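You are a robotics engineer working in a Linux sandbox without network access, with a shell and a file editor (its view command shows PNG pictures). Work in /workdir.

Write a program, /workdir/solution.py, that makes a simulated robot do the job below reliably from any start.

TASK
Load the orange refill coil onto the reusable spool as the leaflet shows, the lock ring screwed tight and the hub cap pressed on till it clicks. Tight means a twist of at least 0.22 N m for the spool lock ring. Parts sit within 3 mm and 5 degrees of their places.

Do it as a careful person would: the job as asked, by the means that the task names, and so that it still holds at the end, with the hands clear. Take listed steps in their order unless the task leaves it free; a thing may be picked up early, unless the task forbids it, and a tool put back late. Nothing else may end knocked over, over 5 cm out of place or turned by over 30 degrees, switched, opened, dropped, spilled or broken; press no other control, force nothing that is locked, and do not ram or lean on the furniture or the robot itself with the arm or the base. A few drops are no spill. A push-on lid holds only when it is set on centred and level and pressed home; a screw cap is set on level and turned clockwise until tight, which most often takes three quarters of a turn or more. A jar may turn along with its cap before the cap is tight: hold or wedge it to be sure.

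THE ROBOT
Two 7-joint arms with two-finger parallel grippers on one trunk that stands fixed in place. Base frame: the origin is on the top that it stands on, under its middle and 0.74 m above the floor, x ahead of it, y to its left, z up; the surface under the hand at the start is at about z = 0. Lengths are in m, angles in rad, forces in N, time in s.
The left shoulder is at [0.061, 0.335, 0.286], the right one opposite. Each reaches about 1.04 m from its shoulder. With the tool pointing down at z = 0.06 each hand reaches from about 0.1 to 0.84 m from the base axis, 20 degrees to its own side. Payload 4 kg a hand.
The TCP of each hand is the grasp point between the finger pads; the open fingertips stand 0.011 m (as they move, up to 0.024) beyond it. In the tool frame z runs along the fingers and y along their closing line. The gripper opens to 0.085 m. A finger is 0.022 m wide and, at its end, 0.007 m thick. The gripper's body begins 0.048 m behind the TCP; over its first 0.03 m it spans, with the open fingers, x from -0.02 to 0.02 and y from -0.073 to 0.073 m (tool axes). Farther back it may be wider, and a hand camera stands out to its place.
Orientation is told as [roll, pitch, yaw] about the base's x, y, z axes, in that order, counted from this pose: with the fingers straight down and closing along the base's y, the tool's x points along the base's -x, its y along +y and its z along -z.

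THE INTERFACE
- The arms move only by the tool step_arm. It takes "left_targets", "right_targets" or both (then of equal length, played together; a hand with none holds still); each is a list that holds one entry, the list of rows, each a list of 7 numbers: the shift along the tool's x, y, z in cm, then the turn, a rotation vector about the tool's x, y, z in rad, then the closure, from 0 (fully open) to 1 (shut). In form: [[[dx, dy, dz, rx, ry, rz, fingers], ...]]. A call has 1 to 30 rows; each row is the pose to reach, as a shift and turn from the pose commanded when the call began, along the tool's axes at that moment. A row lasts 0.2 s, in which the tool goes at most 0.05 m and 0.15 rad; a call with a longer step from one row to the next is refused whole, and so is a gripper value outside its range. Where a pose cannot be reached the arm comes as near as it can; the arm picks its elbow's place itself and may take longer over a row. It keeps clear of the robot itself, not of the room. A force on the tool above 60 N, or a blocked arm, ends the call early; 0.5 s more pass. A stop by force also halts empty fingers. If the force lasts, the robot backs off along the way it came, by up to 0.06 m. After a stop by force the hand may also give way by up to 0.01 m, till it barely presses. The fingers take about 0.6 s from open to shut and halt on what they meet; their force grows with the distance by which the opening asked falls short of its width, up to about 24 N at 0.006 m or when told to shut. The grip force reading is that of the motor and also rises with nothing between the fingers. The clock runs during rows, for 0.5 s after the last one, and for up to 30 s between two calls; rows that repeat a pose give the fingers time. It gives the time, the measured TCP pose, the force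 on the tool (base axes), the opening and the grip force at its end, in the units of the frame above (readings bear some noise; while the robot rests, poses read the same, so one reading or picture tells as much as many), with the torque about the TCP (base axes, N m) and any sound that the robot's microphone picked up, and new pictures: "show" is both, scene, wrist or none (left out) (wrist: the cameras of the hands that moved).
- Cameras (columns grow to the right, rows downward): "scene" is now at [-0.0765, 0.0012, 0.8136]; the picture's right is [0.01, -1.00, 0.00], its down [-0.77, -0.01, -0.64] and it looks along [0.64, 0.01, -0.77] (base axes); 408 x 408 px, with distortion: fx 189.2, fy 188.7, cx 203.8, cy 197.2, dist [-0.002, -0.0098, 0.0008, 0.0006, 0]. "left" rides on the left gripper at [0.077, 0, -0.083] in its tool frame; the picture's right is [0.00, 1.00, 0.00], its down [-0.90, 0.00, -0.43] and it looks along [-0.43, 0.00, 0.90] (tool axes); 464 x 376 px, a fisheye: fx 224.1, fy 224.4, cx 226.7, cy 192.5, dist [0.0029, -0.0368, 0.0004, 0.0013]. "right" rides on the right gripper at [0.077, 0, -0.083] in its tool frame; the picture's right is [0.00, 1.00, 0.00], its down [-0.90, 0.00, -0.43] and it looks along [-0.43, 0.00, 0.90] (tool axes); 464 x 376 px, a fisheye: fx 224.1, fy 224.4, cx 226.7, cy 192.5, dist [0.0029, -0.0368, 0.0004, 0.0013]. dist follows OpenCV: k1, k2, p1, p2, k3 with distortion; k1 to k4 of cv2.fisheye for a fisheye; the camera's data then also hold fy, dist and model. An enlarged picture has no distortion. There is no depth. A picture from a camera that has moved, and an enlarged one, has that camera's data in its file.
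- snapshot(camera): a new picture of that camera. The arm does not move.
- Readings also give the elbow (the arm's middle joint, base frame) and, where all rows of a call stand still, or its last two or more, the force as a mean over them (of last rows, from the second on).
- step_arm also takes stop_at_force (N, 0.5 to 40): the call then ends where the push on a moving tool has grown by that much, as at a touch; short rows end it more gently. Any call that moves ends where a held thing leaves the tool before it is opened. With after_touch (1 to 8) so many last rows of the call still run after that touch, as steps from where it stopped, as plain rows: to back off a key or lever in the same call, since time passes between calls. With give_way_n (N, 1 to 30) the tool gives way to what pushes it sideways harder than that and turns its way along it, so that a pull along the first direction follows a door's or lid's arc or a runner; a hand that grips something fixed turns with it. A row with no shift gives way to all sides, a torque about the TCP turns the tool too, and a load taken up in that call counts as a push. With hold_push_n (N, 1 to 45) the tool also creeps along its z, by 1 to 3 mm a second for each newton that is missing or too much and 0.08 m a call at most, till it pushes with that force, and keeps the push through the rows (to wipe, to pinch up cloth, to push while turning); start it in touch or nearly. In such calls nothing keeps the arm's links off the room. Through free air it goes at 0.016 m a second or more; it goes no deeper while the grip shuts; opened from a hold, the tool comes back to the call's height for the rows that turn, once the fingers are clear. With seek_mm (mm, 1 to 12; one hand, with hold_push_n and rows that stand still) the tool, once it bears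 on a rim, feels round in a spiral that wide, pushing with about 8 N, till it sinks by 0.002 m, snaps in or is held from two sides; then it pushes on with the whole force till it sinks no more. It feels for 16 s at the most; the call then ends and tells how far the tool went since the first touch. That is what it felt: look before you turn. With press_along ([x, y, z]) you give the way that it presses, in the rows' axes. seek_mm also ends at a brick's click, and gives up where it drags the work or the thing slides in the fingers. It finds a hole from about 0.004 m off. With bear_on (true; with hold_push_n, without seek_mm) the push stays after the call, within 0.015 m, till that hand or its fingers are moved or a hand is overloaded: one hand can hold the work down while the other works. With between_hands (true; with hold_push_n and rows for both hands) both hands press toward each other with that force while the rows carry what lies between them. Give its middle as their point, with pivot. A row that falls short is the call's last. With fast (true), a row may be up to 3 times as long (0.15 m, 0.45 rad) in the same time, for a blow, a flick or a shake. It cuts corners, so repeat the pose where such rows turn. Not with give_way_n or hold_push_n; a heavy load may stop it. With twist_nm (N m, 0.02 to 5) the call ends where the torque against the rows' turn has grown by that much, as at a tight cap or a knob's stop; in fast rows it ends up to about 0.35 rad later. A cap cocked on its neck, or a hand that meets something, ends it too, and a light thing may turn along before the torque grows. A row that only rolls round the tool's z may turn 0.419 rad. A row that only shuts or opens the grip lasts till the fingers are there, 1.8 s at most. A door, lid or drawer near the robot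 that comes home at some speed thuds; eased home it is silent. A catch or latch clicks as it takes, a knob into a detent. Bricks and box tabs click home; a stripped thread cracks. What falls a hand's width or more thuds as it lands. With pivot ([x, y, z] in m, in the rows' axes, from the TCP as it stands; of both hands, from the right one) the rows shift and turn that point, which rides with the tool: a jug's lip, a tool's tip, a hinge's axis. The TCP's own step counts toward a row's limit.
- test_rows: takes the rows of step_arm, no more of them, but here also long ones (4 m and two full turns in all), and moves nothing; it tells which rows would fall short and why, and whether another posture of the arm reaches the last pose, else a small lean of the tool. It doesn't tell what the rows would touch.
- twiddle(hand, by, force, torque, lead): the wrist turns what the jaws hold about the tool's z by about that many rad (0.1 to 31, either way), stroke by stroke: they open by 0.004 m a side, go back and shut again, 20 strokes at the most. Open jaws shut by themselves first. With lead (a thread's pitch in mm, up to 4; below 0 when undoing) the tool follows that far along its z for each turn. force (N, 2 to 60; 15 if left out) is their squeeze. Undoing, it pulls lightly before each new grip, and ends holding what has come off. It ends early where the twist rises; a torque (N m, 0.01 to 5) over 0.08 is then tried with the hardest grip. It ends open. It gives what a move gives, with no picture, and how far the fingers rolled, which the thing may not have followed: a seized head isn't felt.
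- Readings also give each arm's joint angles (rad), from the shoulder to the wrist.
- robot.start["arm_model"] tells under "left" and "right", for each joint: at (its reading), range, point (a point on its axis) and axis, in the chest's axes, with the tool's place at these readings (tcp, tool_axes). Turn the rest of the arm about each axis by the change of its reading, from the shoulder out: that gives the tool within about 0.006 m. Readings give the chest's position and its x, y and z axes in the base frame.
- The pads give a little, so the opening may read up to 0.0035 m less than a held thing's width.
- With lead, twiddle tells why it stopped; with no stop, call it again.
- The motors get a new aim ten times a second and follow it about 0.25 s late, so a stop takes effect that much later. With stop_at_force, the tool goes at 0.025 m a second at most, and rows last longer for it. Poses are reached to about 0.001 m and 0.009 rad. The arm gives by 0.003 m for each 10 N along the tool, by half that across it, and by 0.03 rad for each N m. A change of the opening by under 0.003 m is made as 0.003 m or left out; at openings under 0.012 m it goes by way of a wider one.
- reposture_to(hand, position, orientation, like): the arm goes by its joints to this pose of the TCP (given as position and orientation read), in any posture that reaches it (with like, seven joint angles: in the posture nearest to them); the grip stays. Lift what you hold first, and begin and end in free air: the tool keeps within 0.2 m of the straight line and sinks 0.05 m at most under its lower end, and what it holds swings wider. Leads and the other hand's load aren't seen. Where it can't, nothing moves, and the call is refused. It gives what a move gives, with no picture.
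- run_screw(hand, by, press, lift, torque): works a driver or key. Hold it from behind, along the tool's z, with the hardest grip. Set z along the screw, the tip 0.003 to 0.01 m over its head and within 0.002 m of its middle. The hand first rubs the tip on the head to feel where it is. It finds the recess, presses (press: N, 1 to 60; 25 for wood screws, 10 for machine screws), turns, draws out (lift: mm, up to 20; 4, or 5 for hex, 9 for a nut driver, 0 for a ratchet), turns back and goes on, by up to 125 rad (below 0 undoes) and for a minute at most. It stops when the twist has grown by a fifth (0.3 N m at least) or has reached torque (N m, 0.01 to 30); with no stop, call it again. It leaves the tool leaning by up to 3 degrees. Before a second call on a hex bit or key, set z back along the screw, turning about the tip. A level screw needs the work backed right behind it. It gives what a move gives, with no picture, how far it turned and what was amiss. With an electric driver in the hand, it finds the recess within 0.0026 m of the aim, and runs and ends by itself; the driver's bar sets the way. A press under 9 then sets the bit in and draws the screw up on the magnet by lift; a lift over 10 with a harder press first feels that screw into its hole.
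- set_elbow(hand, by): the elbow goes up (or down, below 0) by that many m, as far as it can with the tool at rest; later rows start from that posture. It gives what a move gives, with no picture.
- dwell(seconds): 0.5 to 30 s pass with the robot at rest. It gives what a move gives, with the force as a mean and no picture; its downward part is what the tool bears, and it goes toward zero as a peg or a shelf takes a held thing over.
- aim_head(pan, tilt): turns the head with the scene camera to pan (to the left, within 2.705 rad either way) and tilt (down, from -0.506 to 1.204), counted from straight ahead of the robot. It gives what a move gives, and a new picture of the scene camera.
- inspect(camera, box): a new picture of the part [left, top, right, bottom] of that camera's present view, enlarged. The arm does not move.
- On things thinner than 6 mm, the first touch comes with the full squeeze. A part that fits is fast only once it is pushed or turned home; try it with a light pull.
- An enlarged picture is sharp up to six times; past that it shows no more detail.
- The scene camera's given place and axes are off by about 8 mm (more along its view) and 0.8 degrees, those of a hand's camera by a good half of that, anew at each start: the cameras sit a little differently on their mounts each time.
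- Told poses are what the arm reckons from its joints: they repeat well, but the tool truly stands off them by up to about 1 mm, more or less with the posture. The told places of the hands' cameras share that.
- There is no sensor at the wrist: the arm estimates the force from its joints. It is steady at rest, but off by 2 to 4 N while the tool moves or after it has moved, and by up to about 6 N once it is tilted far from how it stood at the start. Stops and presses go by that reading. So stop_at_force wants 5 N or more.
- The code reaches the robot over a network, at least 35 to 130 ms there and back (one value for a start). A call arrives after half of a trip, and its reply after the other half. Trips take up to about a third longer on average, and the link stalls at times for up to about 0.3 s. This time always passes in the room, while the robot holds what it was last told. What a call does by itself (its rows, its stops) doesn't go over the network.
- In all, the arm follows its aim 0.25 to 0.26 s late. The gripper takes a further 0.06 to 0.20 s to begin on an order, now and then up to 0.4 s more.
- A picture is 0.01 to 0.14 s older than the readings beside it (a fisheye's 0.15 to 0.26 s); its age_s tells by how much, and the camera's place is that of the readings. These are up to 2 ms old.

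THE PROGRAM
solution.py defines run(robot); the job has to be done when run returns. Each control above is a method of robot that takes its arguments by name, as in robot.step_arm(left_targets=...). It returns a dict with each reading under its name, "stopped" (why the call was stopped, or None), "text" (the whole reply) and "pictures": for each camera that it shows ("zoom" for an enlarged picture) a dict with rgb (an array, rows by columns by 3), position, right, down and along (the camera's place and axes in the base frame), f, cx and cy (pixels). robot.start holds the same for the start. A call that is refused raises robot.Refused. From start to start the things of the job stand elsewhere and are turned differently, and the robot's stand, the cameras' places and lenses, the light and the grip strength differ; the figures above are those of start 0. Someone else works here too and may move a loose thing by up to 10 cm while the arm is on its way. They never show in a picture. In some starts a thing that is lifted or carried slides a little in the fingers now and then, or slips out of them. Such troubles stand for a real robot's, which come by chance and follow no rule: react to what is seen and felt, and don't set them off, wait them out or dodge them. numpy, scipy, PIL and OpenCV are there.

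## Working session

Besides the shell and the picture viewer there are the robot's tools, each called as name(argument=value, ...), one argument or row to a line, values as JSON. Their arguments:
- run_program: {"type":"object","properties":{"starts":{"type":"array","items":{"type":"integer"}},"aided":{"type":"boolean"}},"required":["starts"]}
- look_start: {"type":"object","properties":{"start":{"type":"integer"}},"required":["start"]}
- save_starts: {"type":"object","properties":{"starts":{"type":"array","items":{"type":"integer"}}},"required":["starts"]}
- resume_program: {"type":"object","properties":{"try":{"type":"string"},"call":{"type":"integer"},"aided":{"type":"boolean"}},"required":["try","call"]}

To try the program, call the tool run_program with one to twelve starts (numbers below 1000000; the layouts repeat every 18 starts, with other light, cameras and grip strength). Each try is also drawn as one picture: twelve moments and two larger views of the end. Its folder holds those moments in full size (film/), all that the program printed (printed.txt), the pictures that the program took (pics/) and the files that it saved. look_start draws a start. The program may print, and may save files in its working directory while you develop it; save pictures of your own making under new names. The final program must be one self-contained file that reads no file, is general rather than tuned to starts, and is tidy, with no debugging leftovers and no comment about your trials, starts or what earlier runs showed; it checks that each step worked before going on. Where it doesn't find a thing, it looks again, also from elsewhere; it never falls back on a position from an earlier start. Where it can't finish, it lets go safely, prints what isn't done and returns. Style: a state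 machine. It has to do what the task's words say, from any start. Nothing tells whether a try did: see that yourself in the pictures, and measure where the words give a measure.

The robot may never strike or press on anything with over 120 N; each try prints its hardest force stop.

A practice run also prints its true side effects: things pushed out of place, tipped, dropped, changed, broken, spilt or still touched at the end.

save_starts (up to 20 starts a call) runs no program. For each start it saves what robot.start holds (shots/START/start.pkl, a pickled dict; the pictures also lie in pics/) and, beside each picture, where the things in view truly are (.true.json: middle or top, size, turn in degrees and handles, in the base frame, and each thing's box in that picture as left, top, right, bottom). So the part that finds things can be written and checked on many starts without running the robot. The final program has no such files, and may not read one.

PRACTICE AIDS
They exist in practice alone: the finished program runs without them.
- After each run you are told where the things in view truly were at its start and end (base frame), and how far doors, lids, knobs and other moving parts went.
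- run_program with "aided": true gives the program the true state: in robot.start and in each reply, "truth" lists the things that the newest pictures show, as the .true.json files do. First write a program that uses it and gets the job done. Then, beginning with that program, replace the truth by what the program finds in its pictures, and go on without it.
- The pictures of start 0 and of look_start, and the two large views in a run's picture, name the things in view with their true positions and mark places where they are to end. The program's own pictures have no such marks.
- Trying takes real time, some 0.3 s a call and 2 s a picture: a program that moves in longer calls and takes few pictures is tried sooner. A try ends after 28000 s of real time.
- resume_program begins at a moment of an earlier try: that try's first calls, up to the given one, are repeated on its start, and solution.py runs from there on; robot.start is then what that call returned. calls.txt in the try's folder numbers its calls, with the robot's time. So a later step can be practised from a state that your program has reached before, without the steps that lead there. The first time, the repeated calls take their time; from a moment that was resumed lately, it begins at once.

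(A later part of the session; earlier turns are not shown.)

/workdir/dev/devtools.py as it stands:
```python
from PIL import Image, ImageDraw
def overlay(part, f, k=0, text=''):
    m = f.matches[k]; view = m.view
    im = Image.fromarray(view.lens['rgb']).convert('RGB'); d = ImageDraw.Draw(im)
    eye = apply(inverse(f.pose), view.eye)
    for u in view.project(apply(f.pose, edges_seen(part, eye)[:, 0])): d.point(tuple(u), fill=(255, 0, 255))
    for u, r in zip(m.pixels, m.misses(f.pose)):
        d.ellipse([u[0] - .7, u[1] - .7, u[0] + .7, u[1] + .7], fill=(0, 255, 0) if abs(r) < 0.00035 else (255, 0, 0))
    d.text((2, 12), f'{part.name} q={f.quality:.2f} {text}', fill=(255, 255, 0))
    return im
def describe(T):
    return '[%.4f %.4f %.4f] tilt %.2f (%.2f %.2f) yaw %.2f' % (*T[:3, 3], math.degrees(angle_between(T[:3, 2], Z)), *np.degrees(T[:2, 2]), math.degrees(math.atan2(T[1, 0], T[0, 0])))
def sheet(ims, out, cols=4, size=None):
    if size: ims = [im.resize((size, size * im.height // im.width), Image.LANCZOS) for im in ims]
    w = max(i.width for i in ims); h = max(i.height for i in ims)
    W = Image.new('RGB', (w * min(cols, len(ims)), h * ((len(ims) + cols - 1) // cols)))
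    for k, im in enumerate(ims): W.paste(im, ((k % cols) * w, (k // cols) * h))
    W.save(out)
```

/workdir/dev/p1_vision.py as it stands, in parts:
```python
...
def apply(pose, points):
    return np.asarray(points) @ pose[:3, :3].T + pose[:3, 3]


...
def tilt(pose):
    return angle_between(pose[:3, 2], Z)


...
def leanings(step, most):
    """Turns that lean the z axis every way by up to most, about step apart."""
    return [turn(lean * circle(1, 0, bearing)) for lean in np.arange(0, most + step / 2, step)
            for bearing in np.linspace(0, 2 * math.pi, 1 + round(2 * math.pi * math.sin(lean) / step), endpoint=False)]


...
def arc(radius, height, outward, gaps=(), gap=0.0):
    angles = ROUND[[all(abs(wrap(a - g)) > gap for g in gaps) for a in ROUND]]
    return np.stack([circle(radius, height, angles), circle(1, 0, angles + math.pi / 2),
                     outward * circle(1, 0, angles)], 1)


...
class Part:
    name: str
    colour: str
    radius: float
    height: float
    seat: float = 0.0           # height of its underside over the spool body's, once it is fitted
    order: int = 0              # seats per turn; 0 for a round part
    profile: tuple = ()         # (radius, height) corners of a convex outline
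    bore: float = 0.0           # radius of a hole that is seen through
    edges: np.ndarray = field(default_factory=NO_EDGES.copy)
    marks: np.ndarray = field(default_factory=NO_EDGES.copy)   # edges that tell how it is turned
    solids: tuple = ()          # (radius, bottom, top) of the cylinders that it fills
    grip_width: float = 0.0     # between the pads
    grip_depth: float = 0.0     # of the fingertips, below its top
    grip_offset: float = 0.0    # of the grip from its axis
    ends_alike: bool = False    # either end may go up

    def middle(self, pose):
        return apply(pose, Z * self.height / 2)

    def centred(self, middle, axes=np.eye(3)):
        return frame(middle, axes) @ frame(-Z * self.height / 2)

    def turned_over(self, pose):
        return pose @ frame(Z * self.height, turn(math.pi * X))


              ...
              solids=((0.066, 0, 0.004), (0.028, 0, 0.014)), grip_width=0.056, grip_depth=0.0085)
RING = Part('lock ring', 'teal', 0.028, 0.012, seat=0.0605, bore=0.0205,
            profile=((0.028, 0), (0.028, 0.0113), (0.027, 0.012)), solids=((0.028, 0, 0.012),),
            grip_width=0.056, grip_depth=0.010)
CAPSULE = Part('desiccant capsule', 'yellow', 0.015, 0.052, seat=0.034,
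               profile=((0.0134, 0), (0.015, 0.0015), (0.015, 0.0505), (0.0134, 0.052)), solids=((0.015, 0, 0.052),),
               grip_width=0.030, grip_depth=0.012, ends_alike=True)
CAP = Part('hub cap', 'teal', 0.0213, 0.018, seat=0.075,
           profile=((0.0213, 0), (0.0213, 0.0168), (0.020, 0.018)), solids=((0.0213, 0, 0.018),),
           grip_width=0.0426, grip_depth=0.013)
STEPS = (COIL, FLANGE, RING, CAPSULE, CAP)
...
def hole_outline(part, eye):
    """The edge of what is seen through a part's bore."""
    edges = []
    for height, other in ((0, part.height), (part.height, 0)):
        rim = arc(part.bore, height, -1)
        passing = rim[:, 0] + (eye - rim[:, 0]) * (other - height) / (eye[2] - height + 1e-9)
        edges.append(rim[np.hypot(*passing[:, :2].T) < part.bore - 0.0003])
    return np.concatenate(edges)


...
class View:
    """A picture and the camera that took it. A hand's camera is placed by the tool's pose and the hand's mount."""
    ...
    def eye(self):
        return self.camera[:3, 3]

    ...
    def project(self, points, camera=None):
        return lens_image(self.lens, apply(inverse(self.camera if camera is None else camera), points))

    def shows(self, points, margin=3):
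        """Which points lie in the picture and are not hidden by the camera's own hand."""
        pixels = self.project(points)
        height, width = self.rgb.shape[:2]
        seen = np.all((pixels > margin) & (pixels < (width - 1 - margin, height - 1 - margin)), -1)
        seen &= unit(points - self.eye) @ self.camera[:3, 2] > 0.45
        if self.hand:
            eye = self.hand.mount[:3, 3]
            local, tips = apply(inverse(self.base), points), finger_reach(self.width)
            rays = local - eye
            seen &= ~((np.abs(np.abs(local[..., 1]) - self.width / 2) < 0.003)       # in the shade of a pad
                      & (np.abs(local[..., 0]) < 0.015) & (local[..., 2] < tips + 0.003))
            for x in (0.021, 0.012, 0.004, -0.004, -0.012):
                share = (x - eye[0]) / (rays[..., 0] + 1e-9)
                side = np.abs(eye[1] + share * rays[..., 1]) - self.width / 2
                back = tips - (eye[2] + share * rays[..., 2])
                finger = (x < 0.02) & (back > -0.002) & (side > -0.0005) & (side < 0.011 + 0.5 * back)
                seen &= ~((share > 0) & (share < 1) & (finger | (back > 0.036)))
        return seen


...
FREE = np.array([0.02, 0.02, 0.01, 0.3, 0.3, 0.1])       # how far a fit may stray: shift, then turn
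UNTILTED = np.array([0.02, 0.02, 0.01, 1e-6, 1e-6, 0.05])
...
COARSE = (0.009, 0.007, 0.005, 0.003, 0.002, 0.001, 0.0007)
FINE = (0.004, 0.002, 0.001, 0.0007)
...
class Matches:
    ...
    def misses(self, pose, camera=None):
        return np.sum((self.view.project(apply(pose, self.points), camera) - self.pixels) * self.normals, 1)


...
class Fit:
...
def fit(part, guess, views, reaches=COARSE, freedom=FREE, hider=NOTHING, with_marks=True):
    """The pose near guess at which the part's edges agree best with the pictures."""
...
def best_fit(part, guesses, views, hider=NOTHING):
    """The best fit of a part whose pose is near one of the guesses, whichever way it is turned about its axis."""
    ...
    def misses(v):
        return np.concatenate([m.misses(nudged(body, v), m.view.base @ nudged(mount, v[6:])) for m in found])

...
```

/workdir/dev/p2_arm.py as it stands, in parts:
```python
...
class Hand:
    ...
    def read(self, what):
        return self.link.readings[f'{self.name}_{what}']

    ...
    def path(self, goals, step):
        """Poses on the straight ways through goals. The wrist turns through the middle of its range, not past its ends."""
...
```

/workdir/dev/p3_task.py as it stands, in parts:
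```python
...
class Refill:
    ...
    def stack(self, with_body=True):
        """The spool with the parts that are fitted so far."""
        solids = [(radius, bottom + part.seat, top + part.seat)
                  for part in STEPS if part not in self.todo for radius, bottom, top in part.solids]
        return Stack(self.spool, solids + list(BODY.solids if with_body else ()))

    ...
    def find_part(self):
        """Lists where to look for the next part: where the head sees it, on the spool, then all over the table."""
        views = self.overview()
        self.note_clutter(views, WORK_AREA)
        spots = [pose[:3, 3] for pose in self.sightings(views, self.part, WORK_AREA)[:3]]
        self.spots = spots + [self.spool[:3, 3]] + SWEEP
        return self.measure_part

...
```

```bash
cd /workdir/dev; cat > off.py <<'E'
# offline helpers: from off import *
import pickle, types, glob, sys, time, os
_d='/workdir/dev/'
exec(''.join(open(_d+f).read() for f in ('p1_vision.py','p2_arm.py','p3_task.py','devtools.py')))
np.set_printoptions(precision=4, suppress=True, linewidth=200)
def load(run): return pickle.load(open(f'/workdir/runs/{run}/views.pkl','rb'))
def mk(d):
    h=d['hand'] and types.SimpleNamespace(pose=d['base'],width=d['width'],mount=d['mount'])
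    v=View(d['pic'],h)
    if not h: v.base=d['base']
    return v
def truth(d,name): return next((t for k,t in d['truth'].items() if name in k),None)
def part_of(name): return next(p for p in STEPS if p.name==name)
E
cat > t3.py <<'E'
from off import *
ims=[]
for run in sorted(glob.glob('/workdir/runs/012_*')):
    run=os.path.basename(run)
    for d in load(run):
        if d['state']=='carry':
            part=part_of(d['part']); v=mk(d); guess=d['base']@d['grip']; t=truth(d,part.name)
            print(run,part.name,'true',t['centre'],t['tilt'],'guess',part.middle(guess),'%.1f'%np.degrees(tilt(guess)))
            for nm,re_,fr in (('tightU',FINE[1:],UNTILTED),('fineU',FINE,UNTILTED),('coarseU',COARSE,UNTILTED),('tightF',FINE[1:],FREE),('fineF',FINE,FREE),('coarseF',COARSE,FREE)):
                f=fit(part,guess,[v],re_,fr)
                print('    %-8s'%nm,(1000*(part.middle(f.pose)-part.middle(guess))).round(1),'tilt %.1f q %.2f'%(np.degrees(tilt(f.pose)),f.quality))
                if nm in('tightU','fineF') and part in (CAPSULE,CAP): ims.append(overlay(part,f,0,nm))
sheet(ims,'/tmp/a.png',4,376)
print(truth(d,'lock ring'))
E
python3 t3.py | grep -A6 "capsule\|hub cap\|name"
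```

```text
012_start0 desiccant capsule true [0.511, 0.03, 0.123] 0 guess [0.5109 0.029  0.1223] 0.1
    tightU   [-0.4  0.8 -1.6] tilt 0.1 q 0.82
    fineU    [-0.8  1.1 -2.7] tilt 0.1 q 0.82
    coarseU  [-0.8  1.1 -2.7] tilt 0.1 q 0.82
    tightF   [-1.   1.2 -1.8] tilt 2.0 q 0.84
    fineF    [-1.8  2.1 -3. ] tilt 4.3 q 0.80
    coarseF  [-2.3  2.6 -3.6] tilt 5.8 q 0.80
012_start0 hub cap true [0.509, 0.029, 0.113] 0 guess [0.5097 0.0284 0.112 ] 0.6
    tightU   [ 0.1 -0.3  0.9] tilt 0.6 q 0.93
    fineU    [ 0.1 -0.3  0.9] tilt 0.6 q 0.93
    coarseU  [ 0.2 -0.3  1.1] tilt 0.6 q 0.95
    tightF   [-1.8  1.1 -4. ] tilt 6.0 q 0.93
    fineF    [-1.8  1.1 -3.9] tilt 5.9 q 0.93
    coarseF  [-1.8  1.1 -3.8] tilt 5.8 q 0.93
--
012_start1 desiccant capsule true [0.46, -0.02, 0.123] 1 guess [ 0.4606 -0.0197  0.1234] 0.3
    tightU   [-0.2 -0.6 -2. ] tilt 0.3 q 0.88
    fineU    [-0.2 -0.7 -2.2] tilt 0.3 q 0.90
    coarseU  [-0.2 -0.7 -2.2] tilt 0.3 q 0.90
    tightF   [-0.4 -1.2 -1.8] tilt 2.3 q 0.88
    fineF    [-0.4 -2.1 -2.8] tilt 4.0 q 0.81
    coarseF  [-0.4 -2.1 -2.6] tilt 4.2 q 0.81
012_start1 hub cap true [0.46, -0.02, 0.116] 2 guess [ 0.46   -0.0197  0.1147] 0.1
    tightU   [1.2 0.5 2.7] tilt 0.1 q 1.00
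    fineU    [1.3 0.5 2.7] tilt 0.1 q 1.00
    coarseU  [1.3 0.5 2.7] tilt 0.1 q 1.00
    tightF   [-0.8  0.3 -1.9] tilt 5.2 q 0.90
    fineF    [0.7 0.4 1.4] tilt 1.9 q 0.96
    coarseF  [-0.8  0.3 -1.7] tilt 4.9 q 0.90
--
012_start13 desiccant capsule true [0.51, 0.08, 0.123] 0 guess [0.5103 0.0791 0.1231] 0.1
    tightU   [-0.2  0.  -0.6] tilt 0.1 q 0.92
    fineU    [-0.2  0.  -0.7] tilt 0.1 q 0.92
    coarseU  [-0.2  0.  -0.7] tilt 0.1 q 0.92
    tightF   [-0.1  0.  -0.5] tilt 0.2 q 0.88
    fineF    [-0.5  0.  -0.8] tilt 0.7 q 0.87
    coarseF  [-1.4 -0.  -1.4] tilt 2.6 q 0.89
012_start13 hub cap true [0.511, 0.078, 0.115] 1 guess [0.5101 0.0787 0.1144] 0.1
    tightU   [ 0.8 -0.8  1.4] tilt 0.1 q 0.93
    fineU    [ 0.7 -0.8  1.3] tilt 0.1 q 0.92
    coarseU  [ 0.7 -0.8  1.3] tilt 0.1 q 0.92
    tightF   [ 0.6 -0.8  1. ] tilt 0.8 q 0.92
    fineF    [ 0.1 -0.9  0. ] tilt 1.8 q 0.89
    coarseF  [ 0.  -0.9 -0.2] tilt 2.0 q 0.89
--
012_start6 desiccant capsule true [0.51, 0.033, 0.121] 0 guess [0.51   0.0322 0.1217] 0.1
    tightU   [-0.6  0.8 -2.4] tilt 0.1 q 0.85
    fineU    [-0.7  0.9 -2.8] tilt 0.1 q 0.85
    coarseU  [-0.7  0.8 -2.6] tilt 0.1 q 0.85
    tightF   [-2.   2.  -3.9] tilt 3.9 q 0.86
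    fineF    [-2.2  2.1 -4.1] tilt 4.4 q 0.86
    coarseF  [-2.2  2.1 -4. ] tilt 4.4 q 0.85
{'name': 'spool lock ring', 'centre': [0.51, 0.031, 0.076], 'size': [0.056, 0.056, 0.012], 'yaw': -3.0, 'tilt': 0, 'foot_top_z': [0.07, 0.082]}
```

View /tmp/a.png

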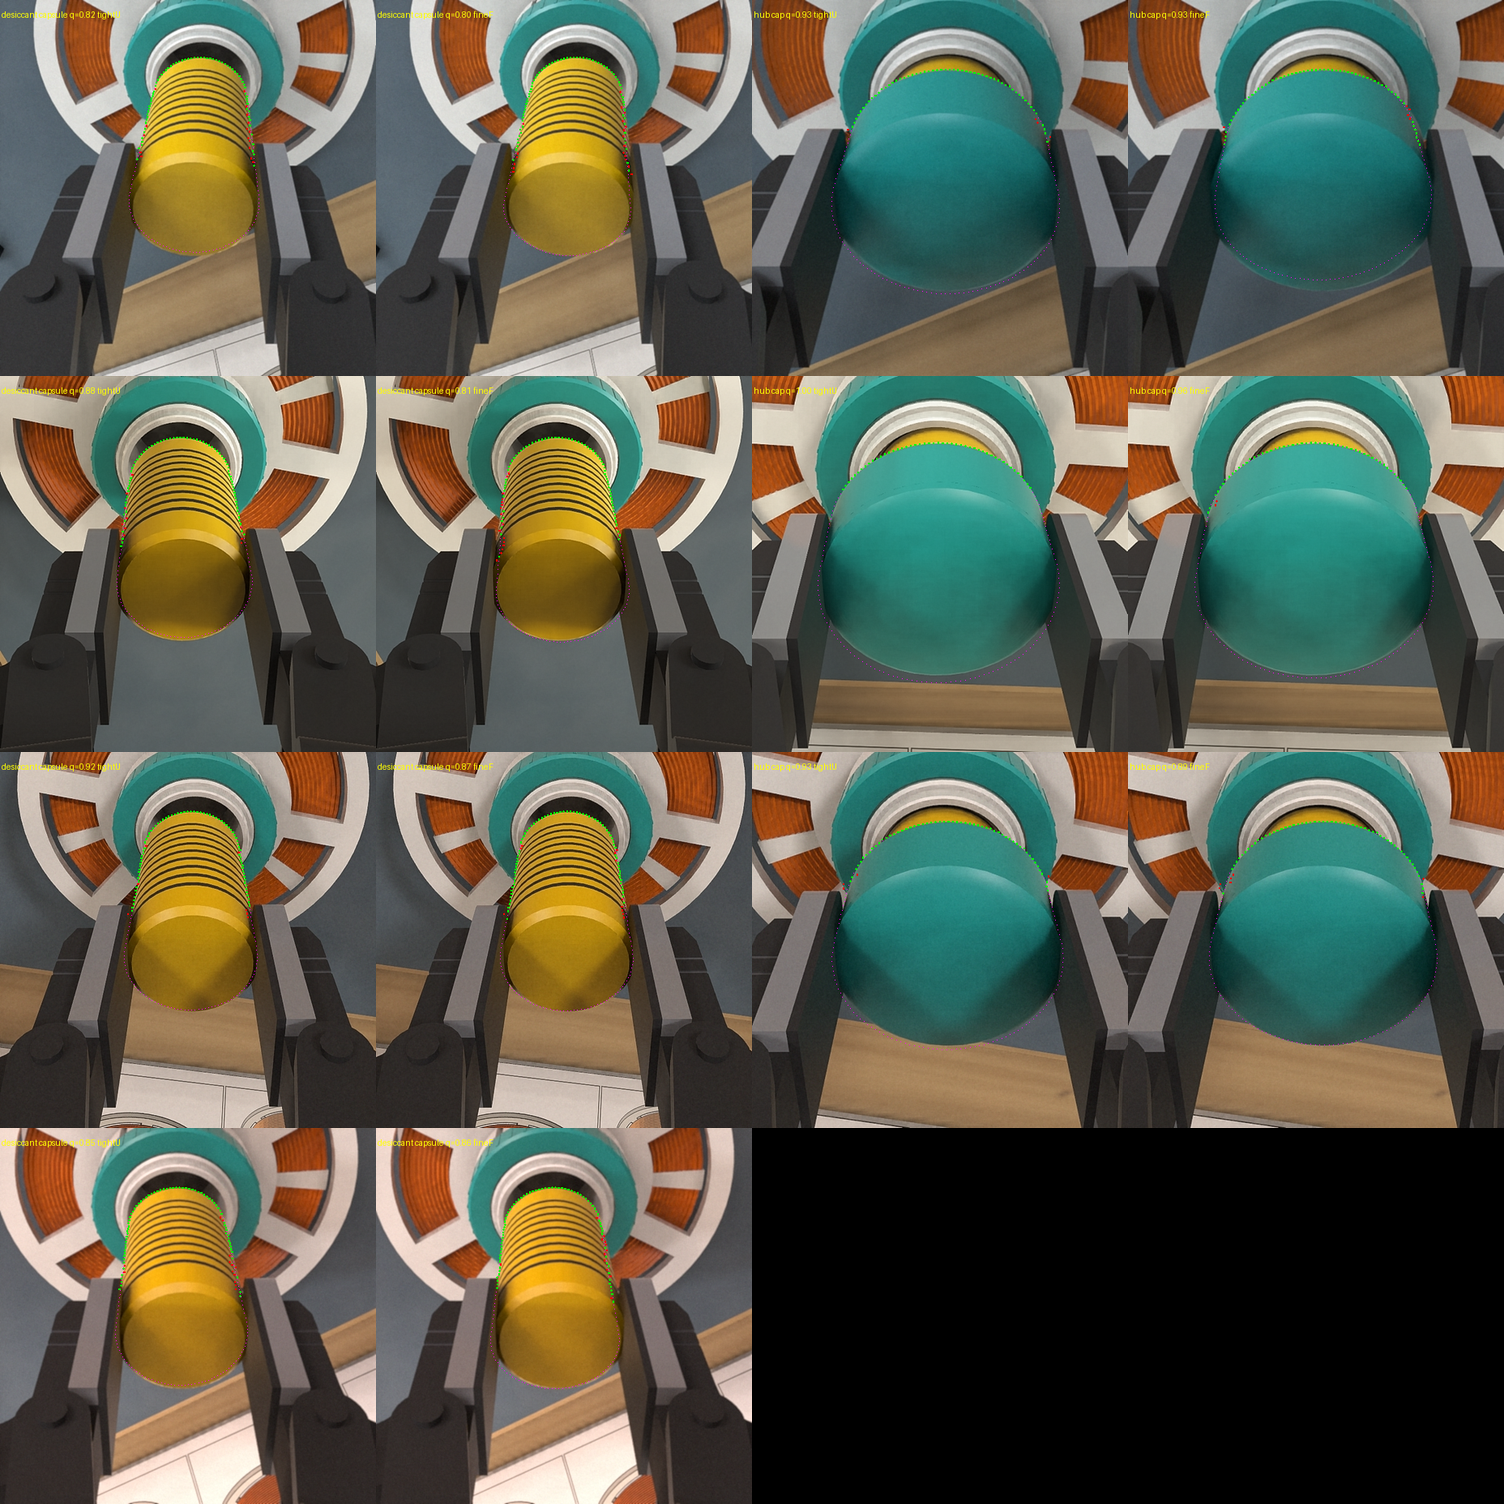

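```bash
cd /workdir/dev; python3 - <<'E'
s=open('p1_vision.py').read()
old=s[s.index("            for x in (0.021, 0.012"):s.index("        return seen\n")]
new='''            for x in (0.02, 0.012, 0.004, -0.004, -0.012):
                share = (x - eye[0]) / (rays[..., 0] + 1e-9)
                aside, z = np.abs(eye[1] + share * rays[..., 1]), eye[2] + share * rays[..., 2]
                inner = np.interp(z, (-0.047, -0.046, tips - 0.036), (0, 0.008, self.width / 2 - 0.0005))
                finger = (z < (tips + 0.002 if x < 0.02 else tips - 0.036)) & (aside >= inner) \\
                    & (aside < self.width / 2 + 0.011 + 0.5 * (tips - z))
                seen &= ~((share > 0) & (share < 1) & finger)
'''
s=s.replace(old,new)
open('p1_vision.py','w').write(s)
E
cat > t4.py <<'E'
from off import *
from PIL import Image
ims=[]
ds=[d for d in load('012_start1') if d['hand'] and (d['state']=='carry' or d['state']=='pick' and d['part']=='lock ring')]+[d for d in load('012_start1') if d['hand'] and 'model' in d['pic']][3:5]
for d in ds:
    v=mk(d); h,w=v.rgb.shape[:2]
    g=np.stack(np.meshgrid(np.arange(-0.3,0.2,0.001),np.arange(-0.25,0.25,0.001),[0.06],indexing='ij'),-1).reshape(-1,3)
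    pts=apply(v.base,g); px=v.project(pts); s=v.shows(pts)
    im=d['pic']['rgb'].copy()
    ok=(px[:,0]>0)&(px[:,0]<w-1)&(px[:,1]>0)&(px[:,1]<h-1)&~s
    q=px[ok].round().astype(int); im[q[:,1],q[:,0]]=(255,0,255)
    ims.append(Image.fromarray(im))
sheet(ims,'/tmp/a.png',4,420)
E
python3 t4.py
```

```text
(no output)
```

View /tmp/a.png

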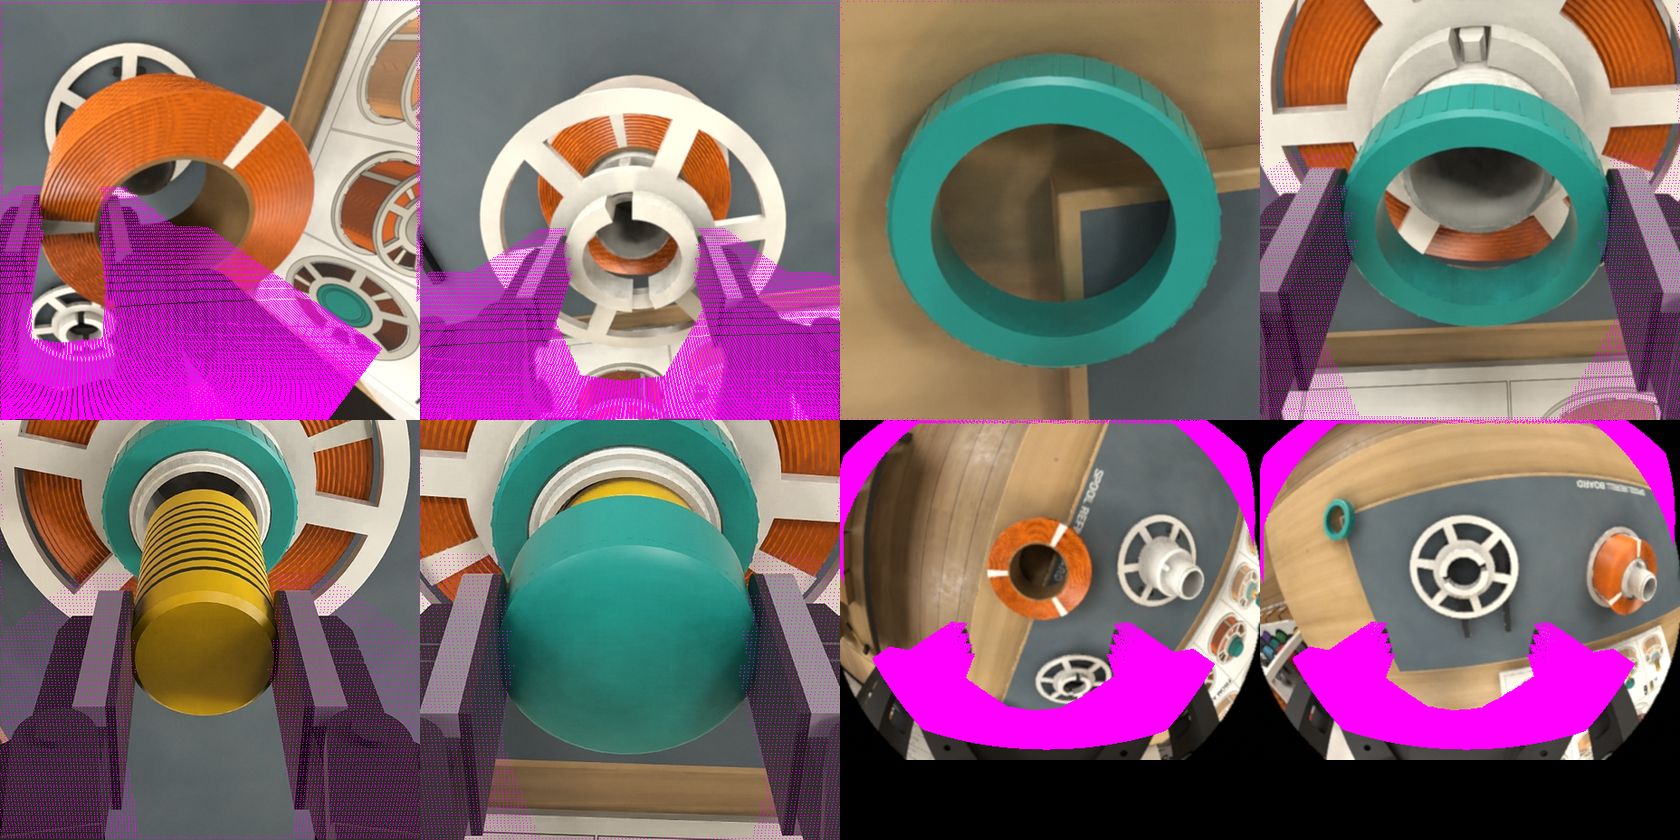

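```bash
cd /workdir/dev; python3 t3.py | grep -v "coarseU\|tightF\|name"
```

```text
012_start0 refill coil true [0.51, 0.03, 0.117] 0 guess [0.5105 0.0295 0.1173] 0.1
    tightU   [-0.6  1.   0.2] tilt 0.1 q 0.75
    fineU    [-0.6  1.   0.2] tilt 0.1 q 0.75
    fineF    [-0.7  1.   0.1] tilt 0.3 q 0.79
    coarseF  [-0.7  1.   0.1] tilt 0.3 q 0.79
012_start0 top flange true [0.51, 0.03, 0.105] 1 guess [0.5104 0.0299 0.1052] 0.5
    tightU   [-0.5 -0.4 -0.1] tilt 0.5 q 0.65
    fineU    [-0.5 -0.4 -0.1] tilt 0.5 q 0.65
    fineF    [-0.6 -0.4 -0. ] tilt 0.6 q 0.64
    coarseF  [-0.6 -0.4 -0. ] tilt 0.6 q 0.64
012_start0 lock ring true [0.509, 0.031, 0.103] 0 guess [0.5096 0.0297 0.1032] 0.2
    tightU   [-0.5 -0.1 -1.4] tilt 0.2 q 0.74
    fineU    [-0.5 -0.1 -1.4] tilt 0.2 q 0.74
    fineF    [-0.3  0.  -1.1] tilt 0.5 q 0.73
    coarseF  [-0.3  0.  -1.1] tilt 0.5 q 0.73
012_start0 desiccant capsule true [0.511, 0.03, 0.123] 0 guess [0.5109 0.029  0.1223] 0.1
    tightU   [ 0.1  0.5 -0. ] tilt 0.1 q 0.83
    fineU    [ 0.1  0.5 -0. ] tilt 0.1 q 0.83
    fineF    [-2.   2.1 -3.2] tilt 4.4 q 0.80
    coarseF  [-2.1  2.1 -3.3] tilt 4.5 q 0.81
012_start0 hub cap true [0.509, 0.029, 0.113] 0 guess [0.5097 0.0284 0.112 ] 0.6
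    tightU   [-0.5  0.3 -0.6] tilt 0.6 q 0.93
    fineU    [-0.5  0.3 -0.6] tilt 0.6 q 0.93
    fineF    [-0.4  0.  -0.3] tilt 2.3 q 0.94
    coarseF  [-0.4  0.1 -0.4] tilt 2.2 q 0.93
012_start1 refill coil true [0.46, -0.02, 0.118] 0 guess [ 0.4599 -0.0197  0.118 ] 0.3
    tightU   [ 0.2 -0.3  0.1] tilt 0.3 q 0.70
    fineU    [ 0.2 -0.3  0.1] tilt 0.3 q 0.70
    fineF    [ 0.1 -0.2 -0.1] tilt 0.6 q 0.80
    coarseF  [ 0.1 -0.2 -0.1] tilt 0.6 q 0.80
012_start1 top flange true [0.459, -0.02, 0.104] 0 guess [ 0.4596 -0.0205  0.1044] 0.3
    tightU   [ 0.   0.  -0.2] tilt 0.3 q 0.65
    fineU    [ 0.   0.  -0.2] tilt 0.3 q 0.65
    fineF    [-0.   0.  -0.2] tilt 0.3 q 0.65
    coarseF  [-0.   0.  -0.2] tilt 0.3 q 0.65
012_start1 lock ring true [0.459, -0.02, 0.102] 1 guess [ 0.4598 -0.0198  0.1025] 0.2
    tightU   [-0.7 -0.3 -1.3] tilt 0.2 q 0.62
    fineU    [-0.9 -0.3 -1.7] tilt 0.2 q 0.73
    fineF    [-0.6 -0.3 -1.3] tilt 0.7 q 0.74
    coarseF  [-0.6 -0.3 -1.3] tilt 0.7 q 0.74
012_start1 desiccant capsule true [0.46, -0.02, 0.123] 1 guess [ 0.4606 -0.0197  0.1234] 0.3
    tightU   [-0.1 -0.  -0.4] tilt 0.3 q 0.85
    fineU    [-0.1 -0.  -0.4] tilt 0.3 q 0.86
    fineF    [-0.4 -0.7 -1.5] tilt 1.5 q 0.86
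    coarseF  [-0.4 -0.7 -1.4] tilt 1.4 q 0.84
012_start1 hub cap true [0.46, -0.02, 0.116] 2 guess [ 0.46   -0.0197  0.1147] 0.1
    tightU   [-0.5  0.4 -1. ] tilt 0.1 q 0.91
    fineU    [-0.5  0.4 -1. ] tilt 0.1 q 0.91
    fineF    [-0.   0.4 -0.1] tilt 2.2 q 0.93
    coarseF  [-0.1  0.4 -0.2] tilt 2.0 q 0.94
012_start13 refill coil true [0.51, 0.08, 0.117] 1 guess [0.5102 0.0792 0.1172] 0.1
    tightU   [0.1 0.8 0. ] tilt 0.1 q 0.72
    fineU    [0.1 0.8 0. ] tilt 0.1 q 0.74
    fineF    [-0.   0.7 -0.1] tilt 0.4 q 0.77
    coarseF  [-0.   0.7 -0.1] tilt 0.4 q 0.77
012_start13 top flange true [0.509, 0.08, 0.105] 0 guess [0.5099 0.0804 0.1042] 0.1
    tightU   [-0.2  0.2  0. ] tilt 0.1 q 0.82
    fineU    [-0.2  0.2  0. ] tilt 0.1 q 0.82
    fineF    [-0.2  0.2  0.1] tilt 0.3 q 0.81
    coarseF  [-0.2  0.2  0.1] tilt 0.3 q 0.81
012_start13 lock ring true [0.511, 0.081, 0.104] 1 guess [0.5107 0.0812 0.1033] 0.1
    tightU   [0.3 0.4 0. ] tilt 0.1 q 0.69
    fineU    [ 0.3  0.4 -0. ] tilt 0.1 q 0.69
    fineF    [0.6 0.4 0.1] tilt 1.4 q 0.75
    coarseF  [0.6 0.4 0.1] tilt 1.4 q 0.75
012_start13 desiccant capsule true [0.51, 0.08, 0.123] 0 guess [0.5103 0.0791 0.1231] 0.1
    tightU   [-0.1  0.  -0.4] tilt 0.1 q 0.92
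    fineU    [-0.1  0.  -0.4] tilt 0.1 q 0.92
    fineF    [-0.2  0.  -0.5] tilt 0.2 q 0.90
    coarseF  [-0.2  0.  -0.5] tilt 0.2 q 0.90
012_start13 hub cap true [0.511, 0.078, 0.115] 1 guess [0.5101 0.0787 0.1144] 0.1
    tightU   [-0.3 -1.2 -0.8] tilt 0.1 q 0.95
    fineU    [-0.3 -1.2 -0.8] tilt 0.1 q 0.95
    fineF    [-0.  -1.  -0.3] tilt 1.4 q 0.95
    coarseF  [-0.  -1.  -0.3] tilt 1.4 q 0.95
012_start6 refill coil true [0.51, 0.029, 0.119] 1 guess [0.5093 0.0297 0.1178] 0.2
    tightU   [ 0.3 -0.3  0.4] tilt 0.2 q 0.69
    fineU    [ 0.3 -0.3  0.4] tilt 0.2 q 0.69
    fineF    [ 0.4 -0.4  0.3] tilt 0.3 q 0.67
    coarseF  [ 0.4 -0.4  0.3] tilt 0.3 q 0.67
012_start6 top flange true [0.511, 0.031, 0.105] 0 guess [0.5107 0.0306 0.1044] 0.1
    tightU   [ 0.1 -0.2  0.2] tilt 0.1 q 0.74
    fineU    [ 0.1 -0.2  0.2] tilt 0.1 q 0.74
    fineF    [ 0.  -0.2  0.2] tilt 0.2 q 0.75
    coarseF  [ 0.  -0.2  0.2] tilt 0.2 q 0.75
012_start6 lock ring true [0.51, 0.029, 0.103] 1 guess [0.5103 0.0302 0.1015] 0.9
    tightU   [-0.4 -0.6  0.4] tilt 0.9 q 0.74
    fineU    [-0.4 -0.6  0.4] tilt 0.9 q 0.74
    fineF    [-0.3 -0.7  0.7] tilt 1.2 q 0.76
    coarseF  [-0.3 -0.7  0.7] tilt 1.2 q 0.76
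012_start6 desiccant capsule true [0.51, 0.033, 0.121] 0 guess [0.51   0.0322 0.1217] 0.1
    tightU   [-0.2  0.5 -1.2] tilt 0.1 q 0.85
    fineU    [-0.2  0.5 -1.2] tilt 0.1 q 0.85
    fineF    [-1.7  1.6 -3.5] tilt 3.0 q 0.81
    coarseF  [-1.7  1.6 -3.5] tilt 3.1 q 0.80
```

```bash
cd /workdir/dev; cat > t5.py <<'E'
from off import *
ims=[]
for run in ('012_start0','012_start1','012_start6','012_start13'):
    for d in load(run):
        if d['state']=='carry' and d['part']=='lock ring':
            part=part_of(d['part']); v=mk(d); guess=d['base']@d['grip']
            f=fit(part,guess,[v],FINE,UNTILTED); ims.append(overlay(part,f,0).resize((752,752)))
sheet(ims,'/tmp/a.png',2)
E
python3 t5.py
```

```text
(no output)
```

View /tmp/a.png

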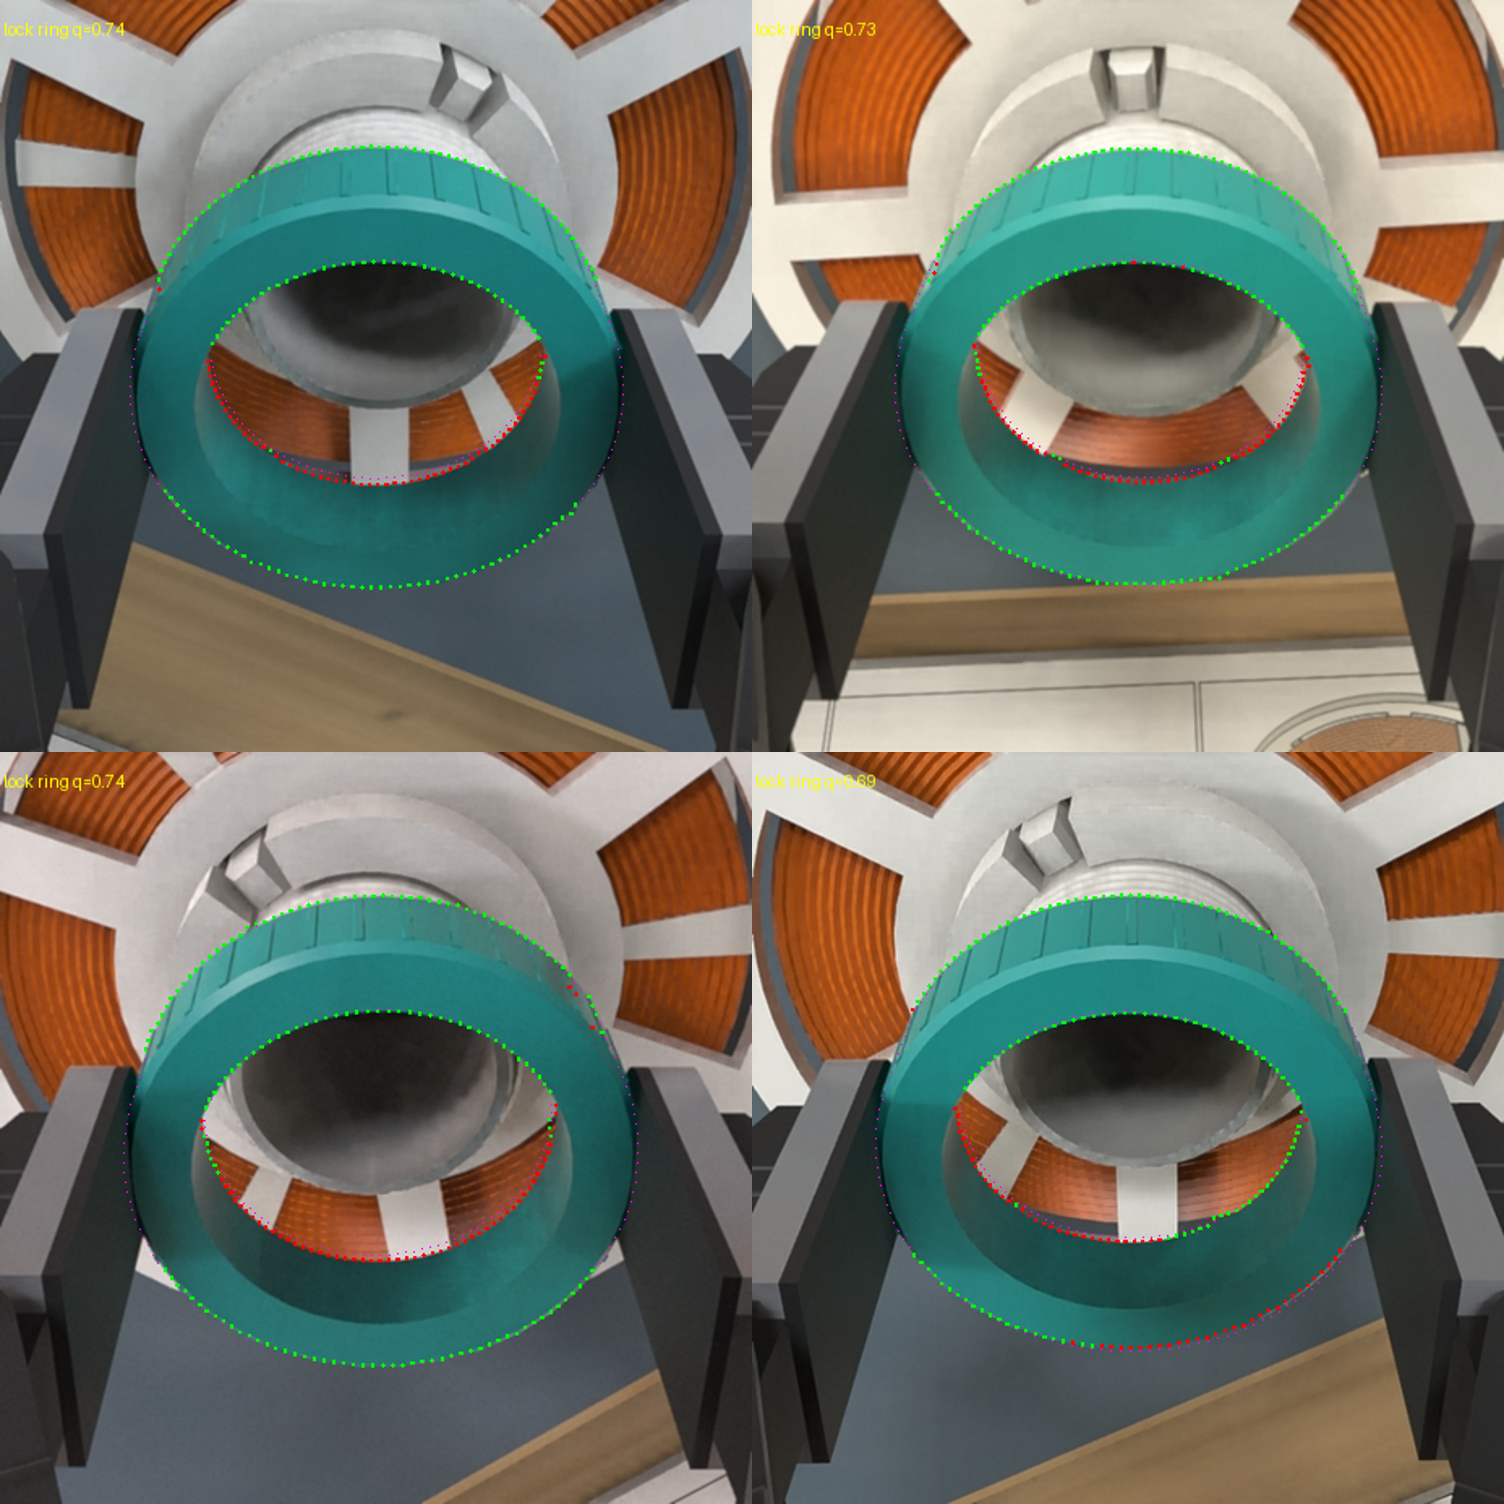

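```bash
cd /workdir/dev; python3 - <<'E'
s=open('p1_vision.py').read()
s=s.replace("""    bore: float = 0.0           # radius of a hole that is seen through
""","""    bore: tuple = ()            # (radius, bottom, top) of a hole that is seen through
""")
s=s.replace("bore=0.0205,","bore=(0.0205, 0.001, 0.012),")
s=s.replace("""    edges = []
    for height, other in ((0, part.height), (part.height, 0)):
        rim = arc(part.bore, height, -1)
""","""    edges, (radius, *ends) = [], part.bore
    for height, other in (ends, ends[::-1]):
        rim = arc(radius, height, -1)
""").replace("< part.bore - 0.0003","< radius - 0.0003")
open('p1_vision.py','w').write(s)
E
cat > t6.py <<'E'
from off import *
import dataclasses
from scipy.optimize import minimize
def sets(part):
    out=[]
    for run in ('012_start0','012_start1','012_start6','012_start13'):
        ds=[d for d in load(run) if d['part']==part.name and d['hand'] and 'model' not in d['pic']]
        for d in ds:
            if d['state']=='carry': out.append(([mk(d)],d['base']@d['grip']))
        m=[d for d in ds if d['state']=='measure_part'][:2]+[d for d in ds if d['state']=='pick'][:1]
        t=truth(m[-1],part.name)
        vs=[mk(d) for d in m]
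        f=best_fit(part,[part.centred(np.array(t['centre']),a) for a in leanings(0.52,1.57)],vs)
        out+=[([v],f.pose) for v in vs]
    return out
def score(part,S):
    r=[]
    for vs,g in S:
        f=fit(part,g,vs,FINE[1:],FREE)
        m=np.concatenate([m.misses(f.pose) for m in f.matches])
        r.append((np.mean(np.log1p((m/0.0002)**2)),f.quality))
    return np.mean(r,0)
S=sets(RING)
for bb in (0,0.0005,0.001,0.0015,0.002):
  for br in (0.0203,0.0205,0.0207):
    print('bore',br,bb,score(dataclasses.replace(RING,bore=(br,bb,0.012)),S))
for c,r in ((0.0007,0.027),(0.001,0.027),(0.0012,0.0268),(0.0015,0.0265)):
  for R in (0.028,0.0282):
    print('chamfer',c,r,R,score(dataclasses.replace(RING,profile=((R,0),(R,0.012-c),(r,0.012))),S))
S=sets(CAPSULE)
for R in (0.0146,0.0148,0.015):
  for c in (0.001,0.0015,0.002):
    print('capsule',R,c,score(dataclasses.replace(CAPSULE,profile=((R-c,0),(R,c),(R,0.052-c),(R-c,0.052))),S))
S=sets(CAP)
for R in (0.0211,0.0213,0.0215):
  for c in (0.0008,0.0012,0.0016,0.002):
    print('cap',R,c,score(dataclasses.replace(CAP,profile=((R,0),(R,0.018-c),(R-c,0.018))),S))
E
python3 t6.py
```

```text
bore 0.0203 0 [0.7265 0.7963]
bore 0.0205 0 [0.5899 0.8548]
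bore 0.0207 0 [0.5138 0.8804]
bore 0.0203 0.0005 [0.5744 0.8661]
bore 0.0205 0.0005 [0.4289 0.9173]
bore 0.0207 0.0005 [0.3634 0.9536]
bore 0.0203 0.001 [0.4161 0.9475]
bore 0.0205 0.001 [0.2733 0.9674]
bore 0.0207 0.001 [0.2638 0.966 ]
bore 0.0203 0.0015 [0.2986 0.9691]
bore 0.0205 0.0015 [0.2249 0.9673]
bore 0.0207 0.0015 [0.3222 0.9596]
bore 0.0203 0.002 [0.3185 0.9651]
bore 0.0205 0.002 [0.3454 0.9501]
bore 0.0207 0.002 [0.4923 0.9062]
chamfer 0.0007 0.027 0.028 [0.2733 0.9674]
chamfer 0.0007 0.027 0.0282 [0.3529 0.9657]
chamfer 0.001 0.027 0.028 [0.2158 0.9692]
chamfer 0.001 0.027 0.0282 [0.2698 0.9683]
chamfer 0.0012 0.0268 0.028 [0.2113 0.9684]
chamfer 0.0012 0.0268 0.0282 [0.244  0.9688]
chamfer 0.0015 0.0265 0.028 [0.2576 0.9644]
chamfer 0.0015 0.0265 0.0282 [0.2597 0.9648]
capsule 0.0146 0.001 [0.3303 0.9321]
capsule 0.0146 0.0015 [0.273  0.9418]
capsule 0.0146 0.002 [0.2463 0.9464]
capsule 0.0148 0.001 [0.2739 0.9533]
capsule 0.0148 0.0015 [0.2314 0.9511]
capsule 0.0148 0.002 [0.2324 0.9442]
capsule 0.015 0.001 [0.2273 0.9543]
capsule 0.015 0.0015 [0.23   0.9381]
capsule 0.015 0.002 [0.2629 0.9365]Traceback (most recent call last):
  File "/workdir/dev/t6.py", line 34, in <module>
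    S=sets(CAP)
  File "/workdir/dev/t6.py", line 11, in sets
    t=truth(m[-1],part.name)
            ~^^^^
IndexError: list index out of range
```

```bash
cd /workdir/dev; sed -i 's/        t=truth(m\[-1\],part.name)/        if not m: continue\n        t=truth(m[-1],part.name)/' t6.py; python3 - <<'E'
s=open('/workdir/dev/t6.py').read()
s=s[:s.index("S=sets(RING)")]+s[s.index("S=sets(CAP)\n"):]
exec(s)
E
```

```text
cap 0.0211 0.0008 [0.1808 0.9814]
cap 0.0211 0.0012 [0.1431 0.9809]
cap 0.0211 0.0016 [0.1044 0.9835]
cap 0.0211 0.002 [0.0764 0.9866]
cap 0.0213 0.0008 [0.171  0.9796]
cap 0.0213 0.0012 [0.1333 0.9825]
cap 0.0213 0.0016 [0.1003 0.9822]
cap 0.0213 0.002 [0.0849 0.9819]
cap 0.0215 0.0008 [0.1656 0.9773]
cap 0.0215 0.0012 [0.126  0.9812]
cap 0.0215 0.0016 [0.0926 0.9844]
cap 0.0215 0.002 [0.0856 0.982 ]
```

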